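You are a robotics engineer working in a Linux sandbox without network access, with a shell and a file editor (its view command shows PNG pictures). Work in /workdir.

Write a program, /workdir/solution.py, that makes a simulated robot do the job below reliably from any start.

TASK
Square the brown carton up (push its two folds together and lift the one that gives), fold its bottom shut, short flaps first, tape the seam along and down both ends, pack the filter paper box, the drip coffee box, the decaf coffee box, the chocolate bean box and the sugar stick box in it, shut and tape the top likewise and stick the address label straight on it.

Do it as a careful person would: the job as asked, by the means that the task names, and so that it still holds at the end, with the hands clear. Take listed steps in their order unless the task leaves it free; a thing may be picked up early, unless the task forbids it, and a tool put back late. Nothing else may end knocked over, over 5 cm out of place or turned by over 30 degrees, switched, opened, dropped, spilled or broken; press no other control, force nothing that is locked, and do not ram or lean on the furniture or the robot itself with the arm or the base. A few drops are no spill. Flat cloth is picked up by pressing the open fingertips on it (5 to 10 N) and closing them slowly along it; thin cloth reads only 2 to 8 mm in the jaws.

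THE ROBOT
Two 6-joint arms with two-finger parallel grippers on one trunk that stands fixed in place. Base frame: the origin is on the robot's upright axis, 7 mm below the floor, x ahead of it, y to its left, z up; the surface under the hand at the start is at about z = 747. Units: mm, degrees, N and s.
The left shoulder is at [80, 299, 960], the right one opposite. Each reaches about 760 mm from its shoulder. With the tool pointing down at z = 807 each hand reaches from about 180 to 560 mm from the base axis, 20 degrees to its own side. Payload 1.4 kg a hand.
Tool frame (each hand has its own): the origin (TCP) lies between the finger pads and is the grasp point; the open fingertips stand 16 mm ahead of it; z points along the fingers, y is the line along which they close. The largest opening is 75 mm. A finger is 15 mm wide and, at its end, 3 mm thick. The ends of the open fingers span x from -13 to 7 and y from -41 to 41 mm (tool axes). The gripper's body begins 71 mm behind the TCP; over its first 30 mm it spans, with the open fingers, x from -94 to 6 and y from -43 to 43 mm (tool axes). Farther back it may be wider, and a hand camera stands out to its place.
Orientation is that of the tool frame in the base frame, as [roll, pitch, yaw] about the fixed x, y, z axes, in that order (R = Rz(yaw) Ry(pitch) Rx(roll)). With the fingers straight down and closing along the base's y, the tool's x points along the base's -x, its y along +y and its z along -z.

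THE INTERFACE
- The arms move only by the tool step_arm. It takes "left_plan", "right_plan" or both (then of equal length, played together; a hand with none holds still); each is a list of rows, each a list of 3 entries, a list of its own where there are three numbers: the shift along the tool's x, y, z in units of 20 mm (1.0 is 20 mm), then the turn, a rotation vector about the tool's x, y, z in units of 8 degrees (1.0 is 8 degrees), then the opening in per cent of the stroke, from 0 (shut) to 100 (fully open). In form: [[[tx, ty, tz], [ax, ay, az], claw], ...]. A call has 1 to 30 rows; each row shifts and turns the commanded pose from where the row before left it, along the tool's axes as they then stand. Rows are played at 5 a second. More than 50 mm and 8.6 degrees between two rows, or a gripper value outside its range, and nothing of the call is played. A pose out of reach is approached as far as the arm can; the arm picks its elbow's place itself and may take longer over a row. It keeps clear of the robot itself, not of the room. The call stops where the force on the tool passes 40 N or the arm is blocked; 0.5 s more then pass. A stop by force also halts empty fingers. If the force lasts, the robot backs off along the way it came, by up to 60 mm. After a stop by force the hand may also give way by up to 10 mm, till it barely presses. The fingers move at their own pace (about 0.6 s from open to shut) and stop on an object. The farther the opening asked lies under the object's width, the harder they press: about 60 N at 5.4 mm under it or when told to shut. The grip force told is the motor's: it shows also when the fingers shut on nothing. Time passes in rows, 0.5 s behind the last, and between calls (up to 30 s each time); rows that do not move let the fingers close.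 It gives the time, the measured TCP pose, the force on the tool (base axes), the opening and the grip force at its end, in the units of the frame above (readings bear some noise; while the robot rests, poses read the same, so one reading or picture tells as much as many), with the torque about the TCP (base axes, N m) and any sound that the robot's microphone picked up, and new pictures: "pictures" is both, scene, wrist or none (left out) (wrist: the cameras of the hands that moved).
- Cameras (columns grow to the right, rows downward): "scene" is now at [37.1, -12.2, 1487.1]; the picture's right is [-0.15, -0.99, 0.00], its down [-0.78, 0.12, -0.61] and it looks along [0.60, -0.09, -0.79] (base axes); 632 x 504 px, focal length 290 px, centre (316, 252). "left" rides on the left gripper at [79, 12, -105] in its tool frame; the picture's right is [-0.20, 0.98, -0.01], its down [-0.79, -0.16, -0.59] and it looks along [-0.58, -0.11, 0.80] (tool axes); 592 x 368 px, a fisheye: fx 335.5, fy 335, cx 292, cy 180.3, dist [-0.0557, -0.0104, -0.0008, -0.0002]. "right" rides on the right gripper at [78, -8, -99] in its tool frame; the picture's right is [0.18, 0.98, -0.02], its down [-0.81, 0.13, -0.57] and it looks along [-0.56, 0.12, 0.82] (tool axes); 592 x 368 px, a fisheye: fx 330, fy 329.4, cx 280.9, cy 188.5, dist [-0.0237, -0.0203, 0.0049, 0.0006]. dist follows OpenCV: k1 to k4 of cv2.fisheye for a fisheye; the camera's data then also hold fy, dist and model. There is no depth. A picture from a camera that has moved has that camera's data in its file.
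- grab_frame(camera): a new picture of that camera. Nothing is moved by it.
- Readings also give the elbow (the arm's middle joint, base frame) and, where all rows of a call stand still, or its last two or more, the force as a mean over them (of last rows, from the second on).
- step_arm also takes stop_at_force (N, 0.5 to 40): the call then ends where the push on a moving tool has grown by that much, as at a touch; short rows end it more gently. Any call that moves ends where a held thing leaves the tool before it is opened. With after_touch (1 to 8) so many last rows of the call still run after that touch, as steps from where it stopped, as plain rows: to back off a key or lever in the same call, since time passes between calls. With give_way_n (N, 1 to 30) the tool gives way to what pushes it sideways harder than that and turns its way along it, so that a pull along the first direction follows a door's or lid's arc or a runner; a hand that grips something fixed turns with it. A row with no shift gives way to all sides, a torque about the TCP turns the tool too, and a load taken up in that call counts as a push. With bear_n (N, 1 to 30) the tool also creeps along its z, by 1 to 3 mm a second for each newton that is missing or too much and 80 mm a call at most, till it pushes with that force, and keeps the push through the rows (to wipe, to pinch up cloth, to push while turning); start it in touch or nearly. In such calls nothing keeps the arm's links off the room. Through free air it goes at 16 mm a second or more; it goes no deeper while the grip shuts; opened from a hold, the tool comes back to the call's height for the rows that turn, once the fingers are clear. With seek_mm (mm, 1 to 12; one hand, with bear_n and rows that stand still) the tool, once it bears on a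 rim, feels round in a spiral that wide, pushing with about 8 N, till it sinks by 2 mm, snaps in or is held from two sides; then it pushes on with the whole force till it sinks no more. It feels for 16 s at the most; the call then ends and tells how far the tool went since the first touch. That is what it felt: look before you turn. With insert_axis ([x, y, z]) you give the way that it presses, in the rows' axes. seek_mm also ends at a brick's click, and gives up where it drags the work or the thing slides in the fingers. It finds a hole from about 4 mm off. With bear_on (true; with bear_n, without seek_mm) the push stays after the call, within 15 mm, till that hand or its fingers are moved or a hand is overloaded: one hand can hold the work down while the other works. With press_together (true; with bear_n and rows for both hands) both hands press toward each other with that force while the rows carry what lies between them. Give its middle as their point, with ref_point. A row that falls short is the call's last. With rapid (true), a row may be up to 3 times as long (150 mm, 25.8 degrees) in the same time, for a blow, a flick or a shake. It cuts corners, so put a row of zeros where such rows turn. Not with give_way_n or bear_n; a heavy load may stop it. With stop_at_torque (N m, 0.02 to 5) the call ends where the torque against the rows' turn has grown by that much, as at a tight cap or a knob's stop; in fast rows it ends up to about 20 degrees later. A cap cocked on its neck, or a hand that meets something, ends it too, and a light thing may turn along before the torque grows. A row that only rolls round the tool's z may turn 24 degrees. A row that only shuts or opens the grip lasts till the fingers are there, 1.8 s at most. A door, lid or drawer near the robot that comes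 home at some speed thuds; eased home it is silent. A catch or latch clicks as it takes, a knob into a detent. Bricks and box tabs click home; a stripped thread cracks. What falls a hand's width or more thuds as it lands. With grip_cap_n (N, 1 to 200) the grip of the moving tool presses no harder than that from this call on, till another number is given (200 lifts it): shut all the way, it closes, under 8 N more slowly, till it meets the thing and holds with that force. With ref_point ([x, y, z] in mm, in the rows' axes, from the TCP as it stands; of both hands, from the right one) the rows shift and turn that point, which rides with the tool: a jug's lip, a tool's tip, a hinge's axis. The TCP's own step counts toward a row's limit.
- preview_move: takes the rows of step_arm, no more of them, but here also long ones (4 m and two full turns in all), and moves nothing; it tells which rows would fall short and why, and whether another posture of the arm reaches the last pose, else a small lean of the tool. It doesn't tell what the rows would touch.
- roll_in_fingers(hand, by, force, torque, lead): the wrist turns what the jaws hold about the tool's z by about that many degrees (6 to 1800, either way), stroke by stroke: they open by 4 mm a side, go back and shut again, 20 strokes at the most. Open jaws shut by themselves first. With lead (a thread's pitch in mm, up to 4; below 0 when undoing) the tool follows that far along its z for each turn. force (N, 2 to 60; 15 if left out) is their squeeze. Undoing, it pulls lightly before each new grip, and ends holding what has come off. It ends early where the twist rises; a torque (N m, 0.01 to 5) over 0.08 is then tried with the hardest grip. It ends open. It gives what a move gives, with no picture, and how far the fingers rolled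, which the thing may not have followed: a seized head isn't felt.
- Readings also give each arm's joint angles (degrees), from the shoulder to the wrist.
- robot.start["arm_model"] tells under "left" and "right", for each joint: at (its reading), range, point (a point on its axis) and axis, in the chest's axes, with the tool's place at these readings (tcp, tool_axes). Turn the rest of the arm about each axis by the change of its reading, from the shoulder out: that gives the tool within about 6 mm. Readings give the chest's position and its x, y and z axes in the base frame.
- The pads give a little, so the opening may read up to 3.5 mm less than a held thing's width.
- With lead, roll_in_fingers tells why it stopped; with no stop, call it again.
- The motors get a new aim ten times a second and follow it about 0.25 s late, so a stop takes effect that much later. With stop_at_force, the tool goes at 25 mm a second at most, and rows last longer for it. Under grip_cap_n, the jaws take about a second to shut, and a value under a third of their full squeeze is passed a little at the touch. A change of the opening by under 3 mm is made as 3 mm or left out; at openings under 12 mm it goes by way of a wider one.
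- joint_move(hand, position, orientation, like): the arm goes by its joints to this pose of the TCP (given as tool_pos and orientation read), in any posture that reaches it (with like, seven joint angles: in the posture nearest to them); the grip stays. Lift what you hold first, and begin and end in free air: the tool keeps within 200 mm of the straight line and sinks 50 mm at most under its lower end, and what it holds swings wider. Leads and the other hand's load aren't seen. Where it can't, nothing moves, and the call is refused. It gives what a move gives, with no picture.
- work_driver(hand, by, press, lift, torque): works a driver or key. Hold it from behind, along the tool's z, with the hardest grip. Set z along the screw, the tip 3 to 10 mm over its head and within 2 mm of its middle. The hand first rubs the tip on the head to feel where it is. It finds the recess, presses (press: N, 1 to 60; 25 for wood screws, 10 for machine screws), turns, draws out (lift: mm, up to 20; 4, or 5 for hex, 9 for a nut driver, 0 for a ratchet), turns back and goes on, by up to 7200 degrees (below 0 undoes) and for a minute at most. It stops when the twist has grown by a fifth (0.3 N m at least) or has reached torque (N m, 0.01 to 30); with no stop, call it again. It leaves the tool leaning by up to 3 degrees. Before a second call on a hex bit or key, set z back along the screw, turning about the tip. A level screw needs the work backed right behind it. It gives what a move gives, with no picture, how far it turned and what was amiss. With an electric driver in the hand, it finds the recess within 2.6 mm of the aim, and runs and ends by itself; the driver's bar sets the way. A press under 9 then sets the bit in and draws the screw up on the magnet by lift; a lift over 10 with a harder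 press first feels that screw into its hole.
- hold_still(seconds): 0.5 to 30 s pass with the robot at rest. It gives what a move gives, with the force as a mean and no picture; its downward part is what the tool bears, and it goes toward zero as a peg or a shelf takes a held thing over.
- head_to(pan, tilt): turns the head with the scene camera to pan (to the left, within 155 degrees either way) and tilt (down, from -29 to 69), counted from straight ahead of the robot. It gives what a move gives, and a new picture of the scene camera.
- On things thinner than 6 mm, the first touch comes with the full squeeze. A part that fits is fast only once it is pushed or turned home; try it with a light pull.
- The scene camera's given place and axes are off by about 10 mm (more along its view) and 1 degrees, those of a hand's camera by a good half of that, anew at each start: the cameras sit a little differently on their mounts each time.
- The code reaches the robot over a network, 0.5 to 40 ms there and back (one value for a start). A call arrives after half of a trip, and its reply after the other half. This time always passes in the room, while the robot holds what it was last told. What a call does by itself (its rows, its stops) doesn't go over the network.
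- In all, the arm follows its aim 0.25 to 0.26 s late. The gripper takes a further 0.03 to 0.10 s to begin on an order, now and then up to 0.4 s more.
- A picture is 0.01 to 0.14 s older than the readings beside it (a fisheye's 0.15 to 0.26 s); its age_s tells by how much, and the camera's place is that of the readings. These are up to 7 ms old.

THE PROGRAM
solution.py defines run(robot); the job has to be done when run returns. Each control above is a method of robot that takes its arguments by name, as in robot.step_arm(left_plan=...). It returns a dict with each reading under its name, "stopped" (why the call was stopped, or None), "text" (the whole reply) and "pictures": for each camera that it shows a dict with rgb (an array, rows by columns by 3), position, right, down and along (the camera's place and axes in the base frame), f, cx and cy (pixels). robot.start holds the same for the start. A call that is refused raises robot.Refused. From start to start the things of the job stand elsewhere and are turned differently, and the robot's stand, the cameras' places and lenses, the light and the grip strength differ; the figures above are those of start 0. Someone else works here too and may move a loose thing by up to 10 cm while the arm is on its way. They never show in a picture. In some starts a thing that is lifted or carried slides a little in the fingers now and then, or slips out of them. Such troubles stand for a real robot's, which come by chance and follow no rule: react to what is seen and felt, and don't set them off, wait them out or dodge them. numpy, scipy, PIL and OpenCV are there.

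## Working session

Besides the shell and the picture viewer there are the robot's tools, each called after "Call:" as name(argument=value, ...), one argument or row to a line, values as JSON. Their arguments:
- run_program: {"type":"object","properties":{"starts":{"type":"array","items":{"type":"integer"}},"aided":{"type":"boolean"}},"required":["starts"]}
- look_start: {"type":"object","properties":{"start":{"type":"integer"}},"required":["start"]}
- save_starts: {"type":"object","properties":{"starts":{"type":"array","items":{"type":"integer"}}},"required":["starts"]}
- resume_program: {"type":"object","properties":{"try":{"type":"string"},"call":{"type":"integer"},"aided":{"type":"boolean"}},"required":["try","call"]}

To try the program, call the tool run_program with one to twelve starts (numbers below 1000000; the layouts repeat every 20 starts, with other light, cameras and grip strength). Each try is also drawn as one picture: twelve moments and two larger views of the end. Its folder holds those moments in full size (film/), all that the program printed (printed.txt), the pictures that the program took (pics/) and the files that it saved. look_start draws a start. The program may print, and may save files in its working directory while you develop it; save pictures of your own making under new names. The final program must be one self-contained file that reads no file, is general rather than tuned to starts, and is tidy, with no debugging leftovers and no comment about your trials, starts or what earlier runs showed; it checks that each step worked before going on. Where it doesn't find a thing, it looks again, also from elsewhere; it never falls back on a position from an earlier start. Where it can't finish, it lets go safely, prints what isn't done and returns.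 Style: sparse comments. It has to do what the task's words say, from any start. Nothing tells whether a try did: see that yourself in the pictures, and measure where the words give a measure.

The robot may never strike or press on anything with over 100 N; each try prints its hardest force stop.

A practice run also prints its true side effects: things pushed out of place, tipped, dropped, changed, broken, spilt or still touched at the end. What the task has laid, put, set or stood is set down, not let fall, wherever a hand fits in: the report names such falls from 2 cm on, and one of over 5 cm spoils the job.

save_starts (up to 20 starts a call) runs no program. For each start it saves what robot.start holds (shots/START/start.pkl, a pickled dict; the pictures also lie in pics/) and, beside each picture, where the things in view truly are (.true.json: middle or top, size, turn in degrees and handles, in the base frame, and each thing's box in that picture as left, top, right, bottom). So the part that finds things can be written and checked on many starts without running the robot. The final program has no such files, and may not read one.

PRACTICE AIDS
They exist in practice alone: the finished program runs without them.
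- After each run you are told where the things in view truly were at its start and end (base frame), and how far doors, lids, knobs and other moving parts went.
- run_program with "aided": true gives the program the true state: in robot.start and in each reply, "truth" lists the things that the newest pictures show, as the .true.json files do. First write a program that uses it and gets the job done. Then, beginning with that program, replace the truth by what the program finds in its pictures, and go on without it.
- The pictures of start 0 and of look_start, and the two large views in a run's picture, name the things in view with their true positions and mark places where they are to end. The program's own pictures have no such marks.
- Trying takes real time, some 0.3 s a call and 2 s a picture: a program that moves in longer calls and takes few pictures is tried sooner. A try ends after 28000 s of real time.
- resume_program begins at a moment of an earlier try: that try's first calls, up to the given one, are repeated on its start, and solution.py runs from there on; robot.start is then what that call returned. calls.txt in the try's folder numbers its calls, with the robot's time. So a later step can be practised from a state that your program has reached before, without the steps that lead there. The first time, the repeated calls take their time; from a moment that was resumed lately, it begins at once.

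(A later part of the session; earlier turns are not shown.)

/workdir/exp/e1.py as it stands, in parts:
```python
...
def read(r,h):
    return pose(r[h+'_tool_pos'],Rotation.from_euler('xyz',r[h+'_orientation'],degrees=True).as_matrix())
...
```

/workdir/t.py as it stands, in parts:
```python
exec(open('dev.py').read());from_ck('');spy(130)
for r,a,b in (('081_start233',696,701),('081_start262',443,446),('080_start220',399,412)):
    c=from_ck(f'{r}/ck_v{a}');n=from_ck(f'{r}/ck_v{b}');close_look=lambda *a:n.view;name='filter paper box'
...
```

```bash
cd /workdir && cat exp/common.py && cat mk.sh && cat exp/drop.py exp/full.py && cat tl
```

```text
import os, sys, json, pickle, re, traceback
np.set_printoptions(precision=1,suppress=True,linewidth=200)
START=int(re.search(r'start(\d+)',os.getcwd()).group(1)) if 'start' in os.getcwd() else -1
DRY='DRY' in os.environ
LOG=open('log.txt','w')
def note(*a):
    if DRY and str(a[0])=='>': return
    print(*a,file=LOG,flush=True)
KNOWN={}
def truth(r):
    T={t['name']:t for t in r.get('truth',[])}
    KNOWN.update(T)
    return T
def cstate(r):
    T=truth(r);s=''
    if 'brown carton' in T: c=T['brown carton'];s+='C%s y%g t%g '%(np.array(c['centre']).astype(int),c['yaw'],c['tilt'])
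    for n,t in sorted(T.items()):
        if 'now' in t and abs(t['now'])>2.5 and 'carton' in n and not n.endswith('t wall'): s+=''.join(w[0] for w in n.split()[2:])+'=%.0f '%t['now']
    return s
def show(R,tag,hands=HANDS):
    if DRY: return
    r=R.last
    s='%s t=%.0f '%(tag,r['time_s'])
    for h in ([hands] if isinstance(hands,str) else hands):
        s+='%s%s e%s F%s o%.0f '%(h[0],R.at(h)[:3,3].round().astype(int),(R.at(h)[:3,3]-R.aim(h)[:3,3]).round().astype(int),np.array(r[h+'_force']).round().astype(int),r[h+'_opening'])
    note(re.sub(r'\[ +','[',re.sub(r' +',' ',s)),cstate(R.call('grab_frame',camera='scene')))
_call=Rig.call
NCALL=[0]
def call(self,name,**kw):
    r=_call(self,name,**kw);NCALL[0]+=1;truth(r)
    if DRY: self.heard+=['rip','rip']
    extra=[l for l in r['text'].split('\n') if l and not re.match(r'(heard: (rip|, )+$|time_s|left_|right_|chest|head pan|left joints|right joints|stops so|stopped)',l) and 'mean' not in l and 'picture' not in l.lower()]
    if (extra or r['stopped']) and name!='grab_frame': note('  !call',NCALL[0],(r['stopped'] or '')[:90],*[e.replace('approached as far as the arm can','')[:130] for e in extra])
    return r
Rig.call=call
_play=Rig.play
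def play(self,paths,**kw):
    q={h:solve_arm(h,self.arms[h].sent)[0] for h in HANDS};m=999
    for i in range(0,len(next(iter(paths.values()))),2):
        for h,p in paths.items(): g=Goal(p[i][0]);g.push=p[i][2];q[h]=self.arms[h].strained(g)
        m=min(m,Solids([],moved(inv(FOOTING['left']),arm_balls('left',q['left'],PALM,True))).room(moved(inv(FOOTING['right']),arm_balls('right',q['right'],PALM,True))))
    j=min(solve_arm(h,T)[1] for h,p in paths.items() for T,_,_ in p)
    if j<0.5: note('  edge',round(j,1),*[f.name for f in traceback.extract_stack()[-5:-2]])
    if m<33: note('  tight',round(m),*['%s:%d'%(f.name,f.lineno) for f in traceback.extract_stack()[-5:-2]])
    return _play(self,paths,**kw)
Rig.play=play
def where(): return ' '.join('%s:%d'%(f.name,f.lineno) for f in traceback.extract_tb(sys.exc_info()[2])[1:5])
def away(robot): robot.head_to(pan=150,tilt=-20)
def flat_(o):
    if isinstance(o,dict): return {k:flat_(v) for k,v in o.items()}
    if isinstance(o,list): return [flat_(v) for v in o]
    if type(o).__name__ in ('Cell','Arm','Block','Carton','View'): return ('@',type(o).__name__,flat_({k:v for k,v in o.__dict__.items() if k not in('robot','last','rgb')}))
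    return o
def back_(o):
    if isinstance(o,dict): return {k:back_(v) for k,v in o.items()}
    if isinstance(o,list): return [back_(v) for v in o]
    if isinstance(o,tuple) and len(o)==3 and isinstance(o[0],str) and o[0]=='@':
        c=globals()[o[1]];x=c.__new__(c);x.__dict__.update(back_(o[2]));return x
    return o
def checkpoint(R,name,**extra):
    pickle.dump(dict(cal=(ZERO,FOOTING),cell=flat_(R),known=KNOWN,n=NCALL[0],start=START,extra=flat_(extra)),open('ck_%s.pkl'%name,'wb'))
def resumed(robot,path):
    d=pickle.load(open(path,'rb'));R=back_(d['cell']);R.robot=robot;R.last=robot.start
    R.white={k:(tuple(w)+(0.27,))[:4] for k,w in R.white.items()}
    R.__dict__={'felt':{},'gun_out':False,'lost_over_carton':None,**R.__dict__}
    KNOWN.update(d['known']);NCALL[0]=d['n'];ZERO.update(d['cal'][0]);FOOTING.update(d['cal'][1])
    if DRY:
        for h in HANDS:
            T=inv(FOOTING[h])@R.arms[h].sent;robot.put(h,T[:3,3],Rotation.from_matrix(T[:3,:3]));robot.r[h+'_opening']=R.arms[h].width
        R.last=dict(robot.r)
    return R,back_(d['extra'])
def tpose(n):
    t=KNOWN[n];return pose(t['centre'],rz(t['yaw']))
def bstate(R,name,F,h='left'):
    if DRY: return
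    seen=name in truth(R.call('grab_frame',camera=h));t=KNOWN[name];D=inv(F)@tpose(name);note('   ',name[:5],D[:3,3].round(),round(wrap(heading(D),180)),'tilt',t['tilt'],'' if seen else 'UNSEEN')
def bnote(R,name,b):
    if DRY: return
    if not b: return note('    none',NCALL[0])
    D=inv(tpose(name))@b.T;note('    err',NCALL[0],D[:2,3].round(),round(wrap(heading(D),180)),b.size[2],'tilt',KNOWN[name]['tilt'])
def snap(R,tag):
    if DRY: return
    h='right' if tag=='off' else 'left';R.look(h);R.look();t=KNOWN['address label'];note(tag,NCALL[0],(R.at(h)[:3,3]-R.aim(h)[:3,3]).round(),np.round(R.last[h+'_force']),round(R.opening(h),1),np.round(t['centre']),'y',t['yaw'],'t',t['tilt'])
def cached_ready(R):
    d=pickle.load(open('/workdir/cal/%d.pkl'%(START%20),'rb'));R.head=d['head']
    for h in HANDS: ZERO[h],R.arms[h].mount,FOOTING[h]=d[h];R.arms[h].sent=FOOTING[h]@R.arms[h].sent
    for h in HANDS: R.go(h, chain(h, vec(*PARK))[-1], STROKE, joints=True, speed=200)
    R.__dict__.update(back_(pickle.load(open('/workdir/cal/%d_seen.pkl'%(START%20),'rb'))))
    if DRY and START>=2000:
        dz=DICE.uniform(727,756)-R.table;R.table+=dz;note('table',round(R.table))
        for k in ('flat','gun_home','label'): setattr(R,k,raised(getattr(R,k),dz))
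        for k,g in R.blocks.items():
            for b in g*(k!='trunk'): b.T=raised(b.T,dz)
if DRY:
    Rig.at=lambda s,h:s.aim(h)
    Rig.joints=lambda s,h:s.arms[h].q
    Rig.opening=lambda s,h:s.arms[h].width or (getattr(s,'dry_width',22) if s.holding[h] in BOXES or sys._getframe(1).f_code.co_name in('take_box','grip_gun') else 22 if s.holding[h] else 3)
    if 'KEEP' not in os.environ:
        Rig.look=lambda *a,**k:None
        find_gun_in=lambda c,v,*a:c.gun_home
        find_label_in=lambda c,v,*a:c.label
        find_flat_in=lambda c,v:c.flat
        DICE=np.random.default_rng(START);J=float(START>=2000)
        def find_carton_in(c,v,*a):
            if not hasattr(c.carton,'seen'):
                c.carton.place=c.carton.place@pose((*J*DICE.uniform(-6,6,2),0),rz(J*DICE.uniform(-3.5,3.5)));c.carton.seen=1
            return c.carton
        find_box_in=lambda c,v,n:(c.blocks[n][0],1-(START>=3000 and DICE.random()<.05))
        def find_box_closely(c,v,n,g): close_look(c,n,g.T[:3,3]);return g
        def scatter(c,n,size,at,r,turn):
            for _ in range(200):
                b=lying(c,(*(at[:2,3]+DICE.uniform(*r)*rz(DICE.uniform(0,360))[:2,0]),heading(at)+DICE.uniform(-turn,turn)),size)
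                if c.solids(n,'table').room(b.balls(15))>1 and c.inland(b.balls()).min()>10 and np.linalg.norm(b.T[:2,3]-(80,299))<690: c.blocks[n]=[b];note('  scatter',n[:5],b.T[:2,3].round(),round(heading(b.T)),size);return True
        EVENTS=[0]
        def confirm_box(c,h,n):
            b=c.blocks[n][0]
            if START>=3000 and EVENTS[0]<3 and DICE.random()<0.15 and scatter(c,n,b.size,b.T,(40,100),20): EVENTS[0]+=1;raise Trouble('moved')
            return b.T
        def bstate(c,n,F,h='left'):
            if START>=3000 and EVENTS[0]<4 and c.holding[h]==n and DICE.random()<0.15 and scatter(c,n,BOXES[n][[0,2,1] if DICE.random()<.3 else [0,1,2]],F,(0,120),60):
                EVENTS[0]+=1;c.hold(h);raise Trouble('slipped')
        def find_fallen_gun_in(c,v,*a):
            G=c.blocks['gun'][0].T@pose((90,18,5))
            return G if abs(G[2,2])<.5 else spot(c,*G[:2,3],heading(G))@GUN_RESTS[int(G[2,2]<0)]
        find_gun_in=find_fallen_gun_in
        seam_is_taped=lambda c:True
        fit_label=lambda c,e,p,s:e@pose(p+J*vec(*DICE.uniform(-4,4,2),0),rz(J*DICE.uniform(-6,6)))@pose(-p)
        see_held_gun=lambda R,h:R.at(h)@inv(pose(GUN_GRIPS[h][:3,3])@nudge(J*DICE.uniform(-1,1,6)*(9,4,3,3,2,4))@pose(-GUN_GRIPS[h][:3,3])@GUN_GRIPS[h])
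else:
    _look=Rig.look
    def look(R,*a,**k):
        v=_look(R,*a,**k)
        if R.white: checkpoint(R,'v%d'%NCALL[0],view=v,png=cv2.imencode('.png',v.rgb)[1])
        return v
    Rig.look=look
    _see_carton=see_carton
    def see_carton(R,*a):
        P0=R.carton.place;c=_see_carton(R,*a);D=inv(P0)@c.place;s=''
        if 'brown carton' in KNOWN:
            t=KNOWN['brown carton'];yaw=wrap(t['yaw']+90,180)
            p=np.array(t['centre'])-rz(yaw)@ry(90*c.turns+90)@vec(77,3,0);s='err %s %d tilt %g'%((c.place[:2,3]-p[:2]).round(),round(heading(c.place)-yaw),t['tilt'])
        note('carton@%d'%NCALL[0],c.turns,c.place[:2,3].round(),round(heading(c.place)),'off',D[:2,3].round(),round(heading(D)),'shear',round(c.shear),c.flaps[c.turns//2].round(),s)
        return c
def run_steps(R,first=0,last=99,cached=False):
    for i,(name,step) in enumerate(STEPS):
        if first<=i<=last:
            note('STEP',i,name,'call',NCALL[0],'t',round(R.last['time_s']),time.strftime('%H:%M'),'cpu',round(time.process_time()));checkpoint(R,'s%d'%i)
            if not persist(R,cached_ready if i==0 and (cached or DRY) else step,(1 if START<3000 else 7) if DRY else TRIES): note('GAVE UP');break
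    else: note('STEP',min(last+1,len(STEPS)),'END call',NCALL[0]);checkpoint(R,'s%d'%min(last+1,len(STEPS)))
TRIES=5
def vnote(*a):
    if 'KEEP' in os.environ: note(*a)
#!/bin/bash
cd /workdir; cat $(for f in $(cat src/ORDER); do echo src/$f.py; done) exp/common.py exp/$1.py > solution.py; python3 -m py_compile solution.py; python3 dry.py $2 | tail -3; date +%H:%M
SCEN=[('run_tape','end + 110','left',.15),('run_tape','end + 110','left',.5),('run_tape','end + 110','left',.95),('start_tape','travel("left"','left',.95),
      ('set_gun_down','travel(','right',.95),('pass_gun','travel(giver','right',.15),('pass_gun','travel(giver','left',.1),('run_tape','lead(102','left',.6)]
DONE=set();_play2=Rig.play
def play2(R,paths,**kw):
    end=R.carton.turns//2 if R.carton else 0
    f,text,h,share=SCEN[(START+3*end)%8]
    if not DRY and end not in DONE and h in paths and R.holding[h]=='gun' and any(s.name==f and text in s.line for s in traceback.extract_stack()):
        DONE.add(end);k=max(1,int(share*len(paths[h])));_play2(R,{g:p[:k] for g,p in paths.items()},**kw)
        load=R.arms[h].load;R.arms[h].load=(0.0,np.zeros(3))
        try:
            _play2(R,{h:[(R.aim(h),50,R.arms[h].push)]*6});_play2(R,{h:[(R.aim(h),0,R.arms[h].push)]*4})
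        except Trouble as e: note('(',e)
        R.arms[h].load=load;R.arms[h].width=0
        raise Trouble('TEST DROP %d'%((START+3*end)%8))
    return _play2(R,paths,**kw)
Rig.play=play2
def run(robot):
    R=Cell(robot);truth(robot.start)
    try: run_steps(R)
    except Exception: note('CRASH',traceback.format_exc()[-900:])
    away(robot)
def run(robot):
    R=Cell(robot);truth(robot.start)
    try: run_steps(R)
    except Exception: note('CRASH',traceback.format_exc()[-900:])
    away(robot)
#!/bin/bash
# tl run start step : compact tape log (last line per stop)
T=1 W=120 ./lg $1 $2 $3 $3 | python3 -c "
import sys,re
o=[];k=None
for l in sys.stdin:
    w=l.split()
    if l.startswith('> '):
        key=(w[1],w[2],w[13]);s='%s,%s%s:%s %s %s f%s r%s'%(w[1],w[2],'*' if w[13]!='0' else '',w[3],w[4],w[5],w[11],w[15])
        if key==k: n+=1;o[-1]=s+' x%d'%n
        else: o.append(s);n=1
        k=key
    elif 'snap' in l: o.append('SNAP');k=None
    elif 'TROUBLE' in l: o.append(l[8:40].strip()+'\n');k=None
print('|'.join(o))"
```

```bash
cd /workdir && cat src/rig.py && sed -n 130,234p src/plan.py
```

```text
class Trouble(Exception):
    pass


def reading(reply, hand):
    R = Rotation.from_euler("xyz", reply[hand + "_orientation"], degrees=True).as_matrix()
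    return FOOTING[hand] @ pose(reply[hand + "_tool_pos"], R)


def gap(A, B):
    return np.linalg.norm(B[:3, 3] - A[:3, 3]), np.linalg.norm(logr(A[:3, :3].T @ B[:3, :3]))


def nudge(a):
    return pose(a[:3], rotv(a[3:6]))


DOWN = axes((0, 0, -1), x=(-1, 0, 0))
STIFFNESS = np.radians([80.0, 80.0, 80.0, 10.0, 10.0, 10.0])
FRICTION = vec(0.33, 0.85, 0.6, 0.55, 0.55, 0.6)
SAG = vec(0, 0.1, 0.02, 0.35, 0.4, 0.3)
BACKLASH = vec(0.17, 0.04, 0, 0.04, 0.07, 0.05)
STROKE = 75.0


def droop(hand, q):
    weight = vec(0, 0, -10)
    lever = chain(hand, q)[-1][:3, :3] @ vec(-0.035, 0, -0.1)
    return SAG * (jacobian(hand, q).T @ np.r_[weight, np.cross(lever, weight)])


class Arm:
    """One arm: its calibration, and what it was last told."""

    def __init__(self, hand, reply):
        self.hand = hand
        self.mount = inv(reading(reply, hand)) @ View(reply["pictures"][hand]).T
        self.sent = reading(reply, hand)
        self.q = solve_arm(hand, self.sent)[0]
        self.heading = np.zeros(6)
        self.trim = np.zeros(6)
        self.push = np.zeros(6)
        self.load = (0.0, np.zeros(3))
        self.width = min(STROKE, reply[hand + "_opening"])

    def true_pose(self, q):
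        return chain(self.hand, q + ZERO[self.hand] + droop(self.hand, q) - BACKLASH * self.heading)[-1]

    @property
    def aim(self):
        return chain(self.hand, self.q + ZERO[self.hand] + droop(self.hand, self.q))[-1]

    def motor_angles(self, T):
        q, margin = solve_arm(self.hand, T)
        if margin < -3:
            raise Trouble("the %s hand cannot reach %s" % (self.hand, T[:3, 3].round()))
        return q - ZERO[self.hand] - droop(self.hand, q)

    def strain(self, q, T, push):
        lift = self.load[0] * UP
        return jacobian(self.hand, q).T @ (push + np.r_[lift, np.cross(T[:3, :3] @ self.load[1] / 1000, lift)]) / STIFFNESS

    def strained(self, goal):
        q = solve_arm(self.hand, goal.T)[0]
        return q + self.strain(q, goal.T, goal.push) - ZERO[self.hand]

    def rows(self, T, width, push):
        """Rows toward true pose T, led so as to beat the joints' friction and to push as asked."""
        q = self.motor_angles(T)
        self.heading = np.clip(self.heading + 5 * (q - self.q), -1, 1)
        self.trim *= np.exp(-np.abs(q - self.q) / 3)
        self.q, self.width, self.push = q, width, push
        lead = (FRICTION + BACKLASH) * self.heading + self.trim + self.strain(q, T, push)
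        q = np.clip(q + lead, LIMITS[:, 0] + 0.3, LIMITS[:, 1] - 0.3)
        q[2] = max(q[2], FORE_BEND + 8)
        return chain(self.hand, q)[-1]


class Rig:
    def __init__(self, robot):
        self.robot = robot
        self.last = robot.start
        self.arms = {h: Arm(h, robot.start) for h in HANDS}
        self.head, self.gaze = np.eye(4), None
        self.white = {}
        self.heard = []

    def call(self, name, **kw):
        reply = getattr(self.robot, name)(**kw)
        for line in reply["text"].splitlines():
            if line.startswith("heard: "):
                self.heard += line[7:].split(", ")
        if "left_tool_pos" in reply:
            self.last = reply
        return reply

    def joints(self, hand):
        return solve_arm(hand, reading(self.last, hand))[0]

    def at(self, hand):
        return self.arms[hand].true_pose(self.joints(hand))

    def aim(self, hand):
        return self.arms[hand].aim

    def opening(self, hand):
        return self.last[hand + "_opening"]

    def play(self, paths, **kw):
        """paths: for each hand a list of (true pose, opening in mm, wrench), all of one length."""
        goals = {h: [(self.arms[h].rows(*step), step[1]) for step in path] for h, path in paths.items()}
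        marks = {h: [(self.arms[h].sent, None)] for h in paths}
        for i in range(len(next(iter(paths.values())))):
            spans = [gap(marks[h][-1][0], goals[h][i][0]) for h in paths]
            n = max(1, math.ceil(max(max(d / 49, a / 8.4) for d, a in spans)))
            for h in paths:
                A, (B, width) = marks[h][-1][0], goals[h][i]
                marks[h] += [(blend(A, B, (k + 1) / n), width) for k in range(n)]
        total = len(next(iter(marks.values()))) - 1
        size = math.ceil(total / math.ceil(total / 30))
        for first in range(0, total, size):
            plans = {}
            for h in paths:
                part = marks[h][first:first + size + 1]
                steps = [(inv(A) @ B, width) for (A, _), (B, width) in zip(part, part[1:])]
                plans[h + "_plan"] = [[(D[:3, 3] / 20).tolist(), (logr(D[:3, :3]) / 8).tolist(),
                                       float(np.clip(100 * width / STROKE, 0, 100))] for D, width in steps]
                self.arms[h].sent = part[-1][0]
            try:
                reply = self.call("step_arm", **plans, **kw)
            except self.robot.Refused as refusal:
                reply = {"stopped": str(refusal)}
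            if reply["stopped"] or "out of reach" in reply["text"]:
                for h in paths:
                    self.resync(h)
                if reply["stopped"] or max(map(float, re.findall(r"short by ([\d.]+) mm", reply["text"])), default=99) > 10:
                    for h in paths:
                        self.arms[h].q, self.arms[h].trim, self.arms[h].push = self.joints(h), np.zeros(6), np.zeros(6)
                    raise Trouble(reply["stopped"] or "an arm fell short of its goal")

    def resync(self, hand):
        """Makes the robot's commanded pose known again."""
        self.arms[hand].sent = reading(self.last, hand)
        try:
            self.call("joint_move", hand=hand, position=list(self.last[hand + "_tool_pos"]),
                      orientation=list(self.last[hand + "_orientation"]), like=list(self.last[hand + "_joint angles"]))
        except self.robot.Refused as refusal:
            print("The %s arm keeps its last aim: %s" % (hand, refusal))

    def leg(self, hand, A, B, speed, joints):
        d, a = gap(A, B)
        n = max(1, math.ceil(max(5 * d / speed, a / min(7.5, max(2.5, speed / 12)))))
        if not joints:
            return n, lambda s: blend(A, B, s)
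        qa, qb = solve_arm(hand, A)[0], solve_arm(hand, B)[0]
        return math.ceil(1.1 * n), lambda s: chain(hand, qa + s * (qb - qa))[-1]

    def move(self, goals, speed=150, joints=False, dwell=0, **kw):
        """goals: for each hand a list of Goal; the hands pass their goals together."""
        goals = {h: [g if isinstance(g, Goal) else Goal(g) for g in (G if isinstance(G, list) else [G])]
                 for h, G in goals.items()}
        now = {h: (self.aim(h), self.arms[h].width, self.arms[h].push) for h in goals}
        paths = {h: [] for h in goals}
        for i in range(max(map(len, goals.values()))):
            stage = {h: G[min(i, len(G) - 1)] for h, G in goals.items()}
            pace = min([g.speed for g in stage.values() if g.speed] or [speed])
            for h, g in stage.items():
                self.arms[h].motor_angles(g.T)
            legs = {h: self.leg(h, now[h][0], g.T, pace, joints) for h, g in stage.items()}
            n = max([k for k, _ in legs.values()]
                    + [math.ceil(np.linalg.norm((g.push - now[h][2])[:3]) / 4) for h, g in stage.items()])
            for h, g in stage.items():
                _, width, push = now[h]
                width = width if g.width is None else g.width
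                paths[h] += [(legs[h][1](s), width, push + s * (g.push - push)) for s in np.arange(1, n + 1) / n]
                now[h] = (g.T, width, g.push)
        for h, path in paths.items():
            path += path[-1:] * dwell
            for T, _, _ in path:
                if solve_arm(h, T)[1] < -3:
                    raise Trouble("the %s hand cannot pass %s" % (h, T[:3, 3].round()))
        return self.play(paths, **kw)

    def go(self, hand, T, width=None, push=None, **kw):
        return self.move({hand: Goal(T, width, push)}, **kw)

    def grip(self, hand, width, **kw):
        arm = self.arms[hand]
        return self.play({hand: [(arm.aim, width, arm.push)] * (8 if kw else 4)}, **kw)

    def settle(self, *hands, within=1.2, tries=3):
        for _ in range(tries):
            off = [h for h in hands if gap(self.at(h), self.aim(h))[0] > within]
            if not off:
                break
            for h in off:
                arm = self.arms[h]
                error = arm.q + BACKLASH * arm.heading - self.joints(h)
                far = np.abs(error) > 0.1
                flip = far & (np.sign(error) * arm.heading < 0.9)
                arm.trim = np.clip(np.where(flip, 0, arm.trim + 0.8 * error * far), -2, 2)
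                arm.heading = np.where(far, np.sign(error), arm.heading)
            self.play({h: [(self.aim(h), self.arms[h].width, self.arms[h].push)] for h in off})

    def look(self, camera="scene", gaze=(0, 56)):
        if camera == "scene" and gaze != self.gaze:
            self.call("head_to", pan=gaze[0], tilt=gaze[1])
            self.gaze = gaze
        view = View(self.call("grab_frame", camera=camera)["pictures"][camera])
        view.camera, view.white = camera, self.white.get(camera)
        if camera == "scene":
            view.given = view.T
            view.T = view.T @ self.head
        else:
            view.q, view.heading = self.joints(camera), self.arms[camera].heading.copy()
            view.T = self.at(camera) @ self.arms[camera].mount
        view.hands = {h: (solve_arm(h, self.at(h))[0], self.opening(h)) for h in HANDS}
        return view


class Goal:
    """A true tool pose, an opening, and a force (base axes) to exert at a point (tool axes)."""

    def __init__(self, T, width=None, push=None, speed=None, at=(0, 0, 14)):
        self.T, self.width, self.speed = T, width, speed
        self.push = np.zeros(6) if push is None else np.r_[push, np.cross(T[:3, :3] @ at / 1000, push)]
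        T, places = chain(hand, a + share * (b - a))[-1], np.array([E[:3, 3] for E, _ in ends])
        q, slack = solve_arm(hand, pose((*(1 - share, share) @ places[:, :2], places[:, 2].max() + lift), T[:3, :3]))
        if slack > 3 and free(a, q) and free(q, b):
            return [q, b]
    dice = np.random.default_rng(0)
    low, high = np.maximum(LIMITS[:, 0], (-70, -45, 30, -80, 0, -118)) + 4, LIMITS[:, 1] - 4
    trees = [[[a]], [[b]]]
    for attempt in range(900):
        near, far = trees[attempt % 2], trees[1 - attempt % 2]
        stem = near[dice.integers(len(near)) if attempt > 20 else 0]
        q = stem[-1] + dice.choice((0.3, 1, 1)) * (dice.uniform(0, 0.5) * (far[0][0] - stem[-1])
                                                   + dice.normal((0, -6, -4, 0, 0, 0), 12))
        if dice.random() < 0.35:
            q = solve_arm(hand, raised(chain(hand, stem[-1])[-1] @ nudge(dice.normal(0, 6, 6)), dice.uniform(10, 150)))[0]
        q = np.clip(q, low, high)
        if not free(stem[-1], q):
            continue
        near.append(stem + [q])
        for twig in sorted(far, key=lambda t: np.linalg.norm((t[-1] - q) * weights))[:2]:
            if free(q, twig[-1]):
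                way = (near[-1] + twig[::-1])[::-1 if attempt % 2 else 1]
                short, i = [], 0
                while i < len(way) - 1:
                    i = next(j for j in range(len(way) - 1, i, -1) if j == i + 1 or free(way[i], way[j]))
                    short.append(way[i])
                return short
    if margin > 5:
        return route(hand, a, b, tool_balls, solids, margin / 2.3)
    raise Trouble("the %s arm finds no free way" % hand)


def tip(p, R):
    """The tool pose that has the fingertips at p."""
    return pose(p, R) @ pose((0, 0, -16))


def raised(T, z):
    return pose((0, 0, z)) @ T


def slant(bearing, tilt, spin):
    """Tool axes: fingers down, the camera turned by spin from the robot's side, then tipped toward a bearing."""
    return rz(bearing) @ ry(-tilt) @ rz(spin - bearing) @ DOWN


def heading(T):
    return math.degrees(math.atan2(T[1, 0], T[0, 0]))


class Cell(Rig):
    """The robot among the things that it knows of."""

    def __init__(self, robot):
        super().__init__(robot)
        self.table, self.edges = None, None
        self.blocks = {"trunk": TRUNK}
        self.held = {h: NOTHING for h in HANDS}
        self.holding = {h: None for h in HANDS}
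        self.flat = self.carton = self.card_light = self.gun_home = self.label = None
        self.gun_grip = self.label_grip = self.taken_at = self.doubted = self.lost_over_carton = None
        self.packed, self.taped, self.loosened, self.label_laid, self.gun_out = [], [False, False], False, False, False

    def solids(self, *skip, beside=None):
        blocks = [b for name, group in self.blocks.items() if name not in skip for b in group]
        if beside is None:
            return Solids(blocks)
        h = other(beside)
        balls = arm_balls(h, solve_arm(h, self.at(h))[0], self.tool_balls(h), whole=True)
        told = moved(FOOTING[beside], self.told_balls(h, Goal(self.aim(h), push=self.arms[h].push[:3])))
        return Solids(blocks, np.vstack([balls + (0, 0, 0, 8), told + (0, 0, 0, 15)]))

    def told_balls(self, hand, goal):
        """Where the robot's own guard against collisions takes the arm to be."""
        return moved(inv(FOOTING[hand]), arm_balls(hand, self.arms[hand].strained(goal), PALM, whole=True))

    def apart(self, stage, balls=PALM):
        """The room between the two arms at these goals."""
        left, right = (arm_balls(h, solve_arm(h, stage[h].T)[0], balls, whole=True) for h in HANDS)
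        told = [self.told_balls(h, stage[h]) for h in HANDS]
        return min(1.5 * Solids([], left).room(right), Solids([], told[0]).room(told[1]) - 25)

    def inland(self, points):
        """How far these points lie inside the table's edges."""
        return -(points[..., :2] @ self.edges[:, :2].T + self.edges[:, 2]).max(-1)

    def tool_balls(self, hand, width=0):
        return np.vstack([hand_balls(max(self.opening(hand), width)), self.held[hand]])

    def hold(self, hand, name=None, balls=NOTHING, weight=0.0, middle=(0, 0, 0)):
        self.holding[hand], self.held[hand], self.arms[hand].load = name, balls, (weight, np.array(middle, float))

    def travel(self, hand, T, width=None, speed=200, **kw):
        self.arms[hand].motor_angles(T)
        way = route(hand, solve_arm(hand, self.aim(hand))[0], solve_arm(hand, T)[0], self.tool_balls(hand, width or 0),
                    self.solids(beside=hand))
        return self.move({hand: [Goal(chain(hand, q)[-1], width) for q in way]}, joints=True, speed=speed, **kw)

    def rest(self, *hands):
        for h in hands or HANDS:
            T = chain(h, vec(*PARK))[-1]
            if not self.holding[h] and gap(T, self.aim(h))[0] > 15:
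                self.travel(h, T)
                if gap(self.at(h), T)[0] > 9:
                    note('  RESYNC', h, gap(self.at(h), T))
                    self.resync(h)
```

```bash
cd /workdir && ls runs | grep -E '^08[01]' | tr '\n' ' '; echo; for s in $(ls runs | grep -E '^081' | sed 's/081_start//' | head -6); do for st in 5; do echo "== $s $st"; ./tl 081 $s $st | tr '|' '\n' | tail -12 | tr '\n' '|'; echo; done; done
```

```text
080_start16 080_start19 080_start220 080_start222 080_start233 080_start234 080_start237 080_start241 080_start244 080_start248 080_start251 080_start5 081_start19 081_start220 081_start233 081_start241 081_start248 081_start262 081_start263 081_start266 081_start267 081_start270 081_start274 081_start5 
== 19 5
35,12*:-2 -1 0 f-3 r8|70,12*:-5 -1 0 f-4 r9|107,12*:-4 -1 0 f-4 r10|97,20:6 0 4 f0 r10|102,20:2 -1 -3 f0 r10|132,16:1 -1 -4 f0 r10|132,-14:1 -1 -1 f0 r10 x3|126,-15*:0 -1 -3 f-4 r11 x2|126,-33*:0 1 6 f-3 r12 x2|126,-52*:0 2 5 f-3 r12|132,-45:1 3 1 f0 r12|SNAP|
== 220 5
-50,12*:-3 0 0 f-2 r2|SNAP|the tape does not take on the ca||TEST DROP 4 free_hands:2693 retu||an arm fell short of its goal fr||the tape gun is not where it was||the right hand missed the tape g||
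== 233 5
35,12*:1 0 -1 f-2 r9|70,12*:-1 -2 0 f-3 r10|106,12*:0 -2 0 f-3 r11|97,20:8 -1 3 f0 r11|102,20:5 -2 5 f0 r11|132,16:5 -1 4 f0 r11|132,-14:2 -1 1 f0 r11 x3|126,-15*:0 0 -4 f-5 r12 x2|126,-33*:0 1 3 f-5 r13|126,-52*:0 1 2 f-5 r14|132,-45:-1 3 1 f0 r14|SNAP|
== 241 5
TEST DROP 1 tape_seam:2661 run_t||the tape gun is not where it was||the right hand missed the tape g||the right hand missed the tape g||the right hand missed the tape g||the tape gun is not where it was||
== 248 5
35,12*:-1 1 -1 f-3 r9|70,12*:-3 -1 0 f-4 r10|106,12*:-3 0 0 f-4 r11|97,20:6 -1 -2 f0 r11|102,20:1 -2 2 f0 r11|132,16:1 -3 1 f0 r11|132,-14:2 -4 2 f0 r11|126,-15*:0 -1 -1 f-4 r12 x2|126,-33*:0 0 2 f-4 r13 x3|126,-52*:0 0 5 f-4 r14|132,-45:-2 2 -5 f0 r14|SNAP|
== 262 5
102,20:3 -1 3 f0 r10|132,16:3 -2 2 f0 r10|132,-14:3 -1 0 f0 r10 x3|126,-15*:1 0 -2 f-5 r11 x2|126,-33*:0 2 6 f-5 r11|126,-52*:0 2 4 f-5 r12 x2|132,-45:-1 3 0 f0 r12|SNAP|TEST DROP 6 tape_seam:2663 free_||the tape gun is not where it was||
```

```bash
cd /workdir && for r in 079 080 081; do for s in $(ls runs | grep -E "^$r" | sed "s/${r}_start//"); do for st in 5 9; do ./tl $r $s $st 2>/dev/null | tr -d '\n' | python3 -c "
import sys,re
t=sys.stdin.read().split('|')
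for i,x in enumerate(t):
    if x=='SNAP' and any(y.startswith(('97,20','102,20','132,16','132,-1','126,-1','126,-3')) for y in t[i+1:i+2]):
        print('$r $s $st',' | '.join(t[max(0,i-4):i+5]))
"; done; done; done
```

```text
079 222 9 100,20:-1 -4 -1 f0 r10 | 132,16:0 -5 -3 f0 r10 | 132,-23:2 -3 -2 f0 r10 x2 | 126,-22*:-3 -3 -6 f0 r10 | SNAP | 126,-36*:1 -1 4 f-3 r11 | 126,-50*:-1 -1 2 f-2 r12 | 132,-45:1 1 1 f0 r12 | SNAP
080 19 5 35,12*:6 1 -1 f4 r9 | 70,12*:6 0 -1 f3 r10 | 108,12*:6 0 0 f2 r11 | 97,20:9 1 1 f0 r11 x2 | SNAP | 102,20:2 2 -3 f0 r11 | 132,16:3 2 -4 f0 r11 | 132,-15:4 2 -2 f0 r11 | 126,-16*:0 1 -4 f-1 r11 x3
080 248 5 35,12*:9 1 0 f-2 r12 | 70,12*:7 1 0 f-3 r13 | 106,12*:5 1 0 f-3 r14 x5 | 97,20:-3 1 9 f0 r14 | SNAP | 102,20:-1 0 4 f0 r14 | 132,16:-1 2 4 f0 r14 | 132,-14:0 2 2 f0 r14 | 126,-15*:0 0 -2 f-3 r15 x2
081 248 5 35,12*:3 -2 -1 f-4 r9 | 70,12*:3 -4 0 f-5 r10 | 106,12*:4 -4 0 f-5 r11 | 97,20:9 -4 -2 f0 r11 x2 | SNAP | 102,20:-1 -8 1 f0 r11 | 132,16:0 -4 -2 f0 r11 x3 | 132,-13:1 -2 0 f0 r11 x2 | 126,-14*:1 2 -4 f-5 r12 x2
081 270 5 35,12*:6 0 0 f-3 r15 | 70,12*:4 -1 0 f-3 r16 | 107,12*:5 -1 0 f-3 r17 | 97,20:9 1 1 f0 r17 x2 | SNAP | 102,20:0 0 0 f0 r17 | 132,16:2 0 -1 f0 r17 | 132,-14:3 0 4 f0 r17 | 126,-15*:-2 -5 -4 f0 r18
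```

```bash
cd /workdir && for r in 080 081; do for s in $(ls runs | grep -E "^$r" | sed "s/${r}_start//"); do for st in 5 9; do L=$(./lg $r $s $st $st | grep steady | tail -1 | cut -d' ' -f3); ./tl $r $s $st 2>/dev/null | tr -d '\n' | python3 -c "
import sys,re
t=sys.stdin.read().split('|')
for i,x in enumerate(t):
    if x.startswith('97,20'):
        print('$r $s $st L$L',' | '.join(re.sub(r' f-?\d+','',y) for y in t[max(0,i-2):i+3] if not y.startswith('132,16')), '..', ' '.join(y.split(' r')[-1].split()[0] if 'r' in y else y for y in t[i+3:i+9] if y.startswith('126') or y=='SNAP'))
"; done; done; done
```

```text
080 16 5 L90 70,12*:-1 -5 0 r15 | 104,12*:-1 -4 0 r16 | 97,20:8 -5 5 r16 | 102,20:1 -4 3 r16 x3 .. 17 18 19 SNAP
080 16 9 L80 70,12*:-6 -1 0 r11 | 104,12*:-2 0 0 r12 | 97,20:2 -2 -1 r12 | 102,20:1 -4 4 r12 .. 13 14 15 SNAP
080 19 5 L95 70,12*:6 0 -1 r10 | 108,12*:6 0 0 r11 | 97,20:9 1 1 r11 x2 | SNAP | 102,20:2 2 -3 r11 .. 11 11 12 14
080 220 5 L95 70,12*:-1 -1 0 r10 | 106,12*:-1 0 0 r11 | 97,20:8 -1 1 r11 x2 | 102,20:2 0 -2 r11 .. 12 13 13 SNAP
080 222 5 L95 70,12*:2 0 0 r10 | 106,12*:0 -2 0 r11 | 97,20:8 -2 2 r11 | 102,20:4 -2 3 r11 .. 12 12 13 SNAP
080 222 9 L80 70,12*:0 -1 0 r11 | 107,12*:-1 0 0 r12 | 97,20:6 -1 0 r12 x2 | 102,20:3 1 -3 r12 .. 13 14 15 SNAP
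080 233 5 L65 70,12*:0 1 0 r10 | 106,12*:-2 0 0 r11 | 97,20:6 -1 1 r11 | 102,20:2 2 3 r11 .. 12 13 14 SNAP
080 234 5 L95 70,12*:-2 -2 0 r10 | 106,12*:0 -5 1 r11 | 97,20:10 -3 8 r11 | 102,20:1 -6 5 r11 x2 .. 12 13 14 SNAP
080 234 9 L80 70,12*:-9 -1 0 r10 x2 | 104,12*:-5 0 0 r11 | 97,20:6 2 2 r11 | 102,20:4 1 4 r11 .. 12 13 14 SNAP
080 237 5 L95 70,12*:0 -2 0 r11 | 106,12*:-2 -2 0 r12 | 97,20:7 -1 5 r12 | 102,20:4 0 4 r12 .. 13 14 15 SNAP
080 237 9 L80 70,12*:-9 -5 0 r9 | 107,12*:-4 -2 0 r11 x4 | 97,20:9 3 4 r11 x2 | 102,20:8 6 1 r11 .. 12 13 14 SNAP
080 244 5 L95 70,12*:-6 -6 0 r9 | 107,12*:-5 -6 0 r10 | 97,20:5 -5 2 r10 | 102,20:1 -5 1 r10 x3 .. 11 12 13 SNAP
080 244 9 L75 70,12*:0 1 -1 r11 | 106,12*:1 -1 0 r12 | 97,20:5 1 2 r12 | 102,20:5 -1 1 r12 .. 12 13 14 SNAP
080 248 5 L95 70,12*:7 1 0 r13 | 106,12*:5 1 0 r14 x5 | 97,20:-3 1 9 r14 | SNAP | 102,20:-1 0 4 r14 .. 15 16 17
080 251 5 L95 70,12*:1 -1 0 r11 | 106,12*:-1 0 0 r12 | 97,20:4 2 7 r12 | 102,20:6 4 4 r12 .. 13 14 15 SNAP
080 251 9 L80 70,12*:-4 -2 0 r10 | 106,12*:-3 -3 0 r11 | 97,20:5 -3 3 r11 | 102,20:7 1 -2 r11 .. 12 13 14 SNAP
080 5 5 L95 70,12*:0 0 0 r9 | 106,12*:0 0 0 r10 | 97,20:7 1 3 r10 x2 | 102,20:2 3 0 r10 .. 11 11 12 SNAP
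081 19 5 L95 70,12*:-5 -1 0 r9 | 107,12*:-4 -1 0 r10 | 97,20:6 0 4 r10 | 102,20:2 -1 -3 r10 .. 11 12 12 SNAP
081 233 5 L95 70,12*:-10 -2 0 r10 x2 | 107,12*:-4 -1 0 r11 | 97,20:10 0 4 r11 | 102,20:5 2 0 r11 .. 12 13 13 SNAP
081 233 5 L95 70,12*:-1 -2 0 r10 | 106,12*:0 -2 0 r11 | 97,20:8 -1 3 r11 | 102,20:5 -2 5 r11 .. 12 13 14 SNAP
081 241 5 L95 70,12*:1 -1 0 r11 | 106,12*:0 -1 0 r12 | 97,20:6 -1 -3 r12 x2 | 102,20:1 2 -4 r12 x2 .. 13 14 15 SNAP
081 248 5 L95 70,12*:3 -4 0 r10 | 106,12*:4 -4 0 r11 | 97,20:9 -4 -2 r11 x2 | SNAP | 102,20:-1 -8 1 r11 .. 12 13 14
081 248 5 L95 70,12*:-3 -1 0 r10 | 106,12*:-3 0 0 r11 | 97,20:6 -1 -2 r11 | 102,20:1 -2 2 r11 .. 12 13 14 SNAP
081 262 5 L95 70,12*:0 -2 -1 r9 | 108,12*:-1 -1 0 r10 | 97,20:10 0 0 r10 | 102,20:3 -1 3 r10 .. 11 11 12 SNAP
081 263 5 L95 70,12*:6 1 0 r10 | 105,12*:1 0 0 r11 | 97,20:9 0 6 r11 | TEST DROP 7 tape_seam:2661 run_t | SNAP .. 
081 263 5 L95 70,12*:-3 -1 0 r9 | 107,12*:-3 -1 0 r10 | 97,20:7 0 4 r11 | 102,20:2 -3 0 r11 .. 12 13 14 SNAP
081 266 5 L95 70,12*:-1 -1 0 r10 | 107,12*:-2 0 0 r11 | 97,20:9 0 0 r11 | 102,20:4 2 -6 r11 x2 .. 12 12 13 SNAP
081 266 5 L95 70,12*:5 4 0 r11 | 106,12*:5 5 0 r12 | 97,20:7 2 -2 r12 x2 | 102,20:0 0 -2 r12 x3 .. 13 14 15 SNAP
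081 270 5 L95 70,12*:4 -1 0 r16 | 107,12*:5 -1 0 r17 | 97,20:9 1 1 r17 x2 | SNAP | 102,20:0 0 0 r17 .. 18 19 20
081 274 5 L95 70,12*:-4 -2 0 r9 | 107,12*:-4 -2 0 r10 | 97,20:4 -2 3 r10 | 102,20:-3 -7 5 r10 .. 11 11 12 SNAP
081 5 5 L95 70,12*:-8 -2 0 r14 | 108,12*:-5 -2 0 r15 x3 | 97,20:10 1 1 r15 x2 | 102,20:5 5 -2 r15 .. 16 16 17 SNAP
081 5 9 L80 70,12*:3 -2 0 r14 | 108,12*:2 -2 0 r15 | 97,20:7 0 5 r15 x2 | 102,20:8 2 2 r15 x2 .. 15 16 17
```

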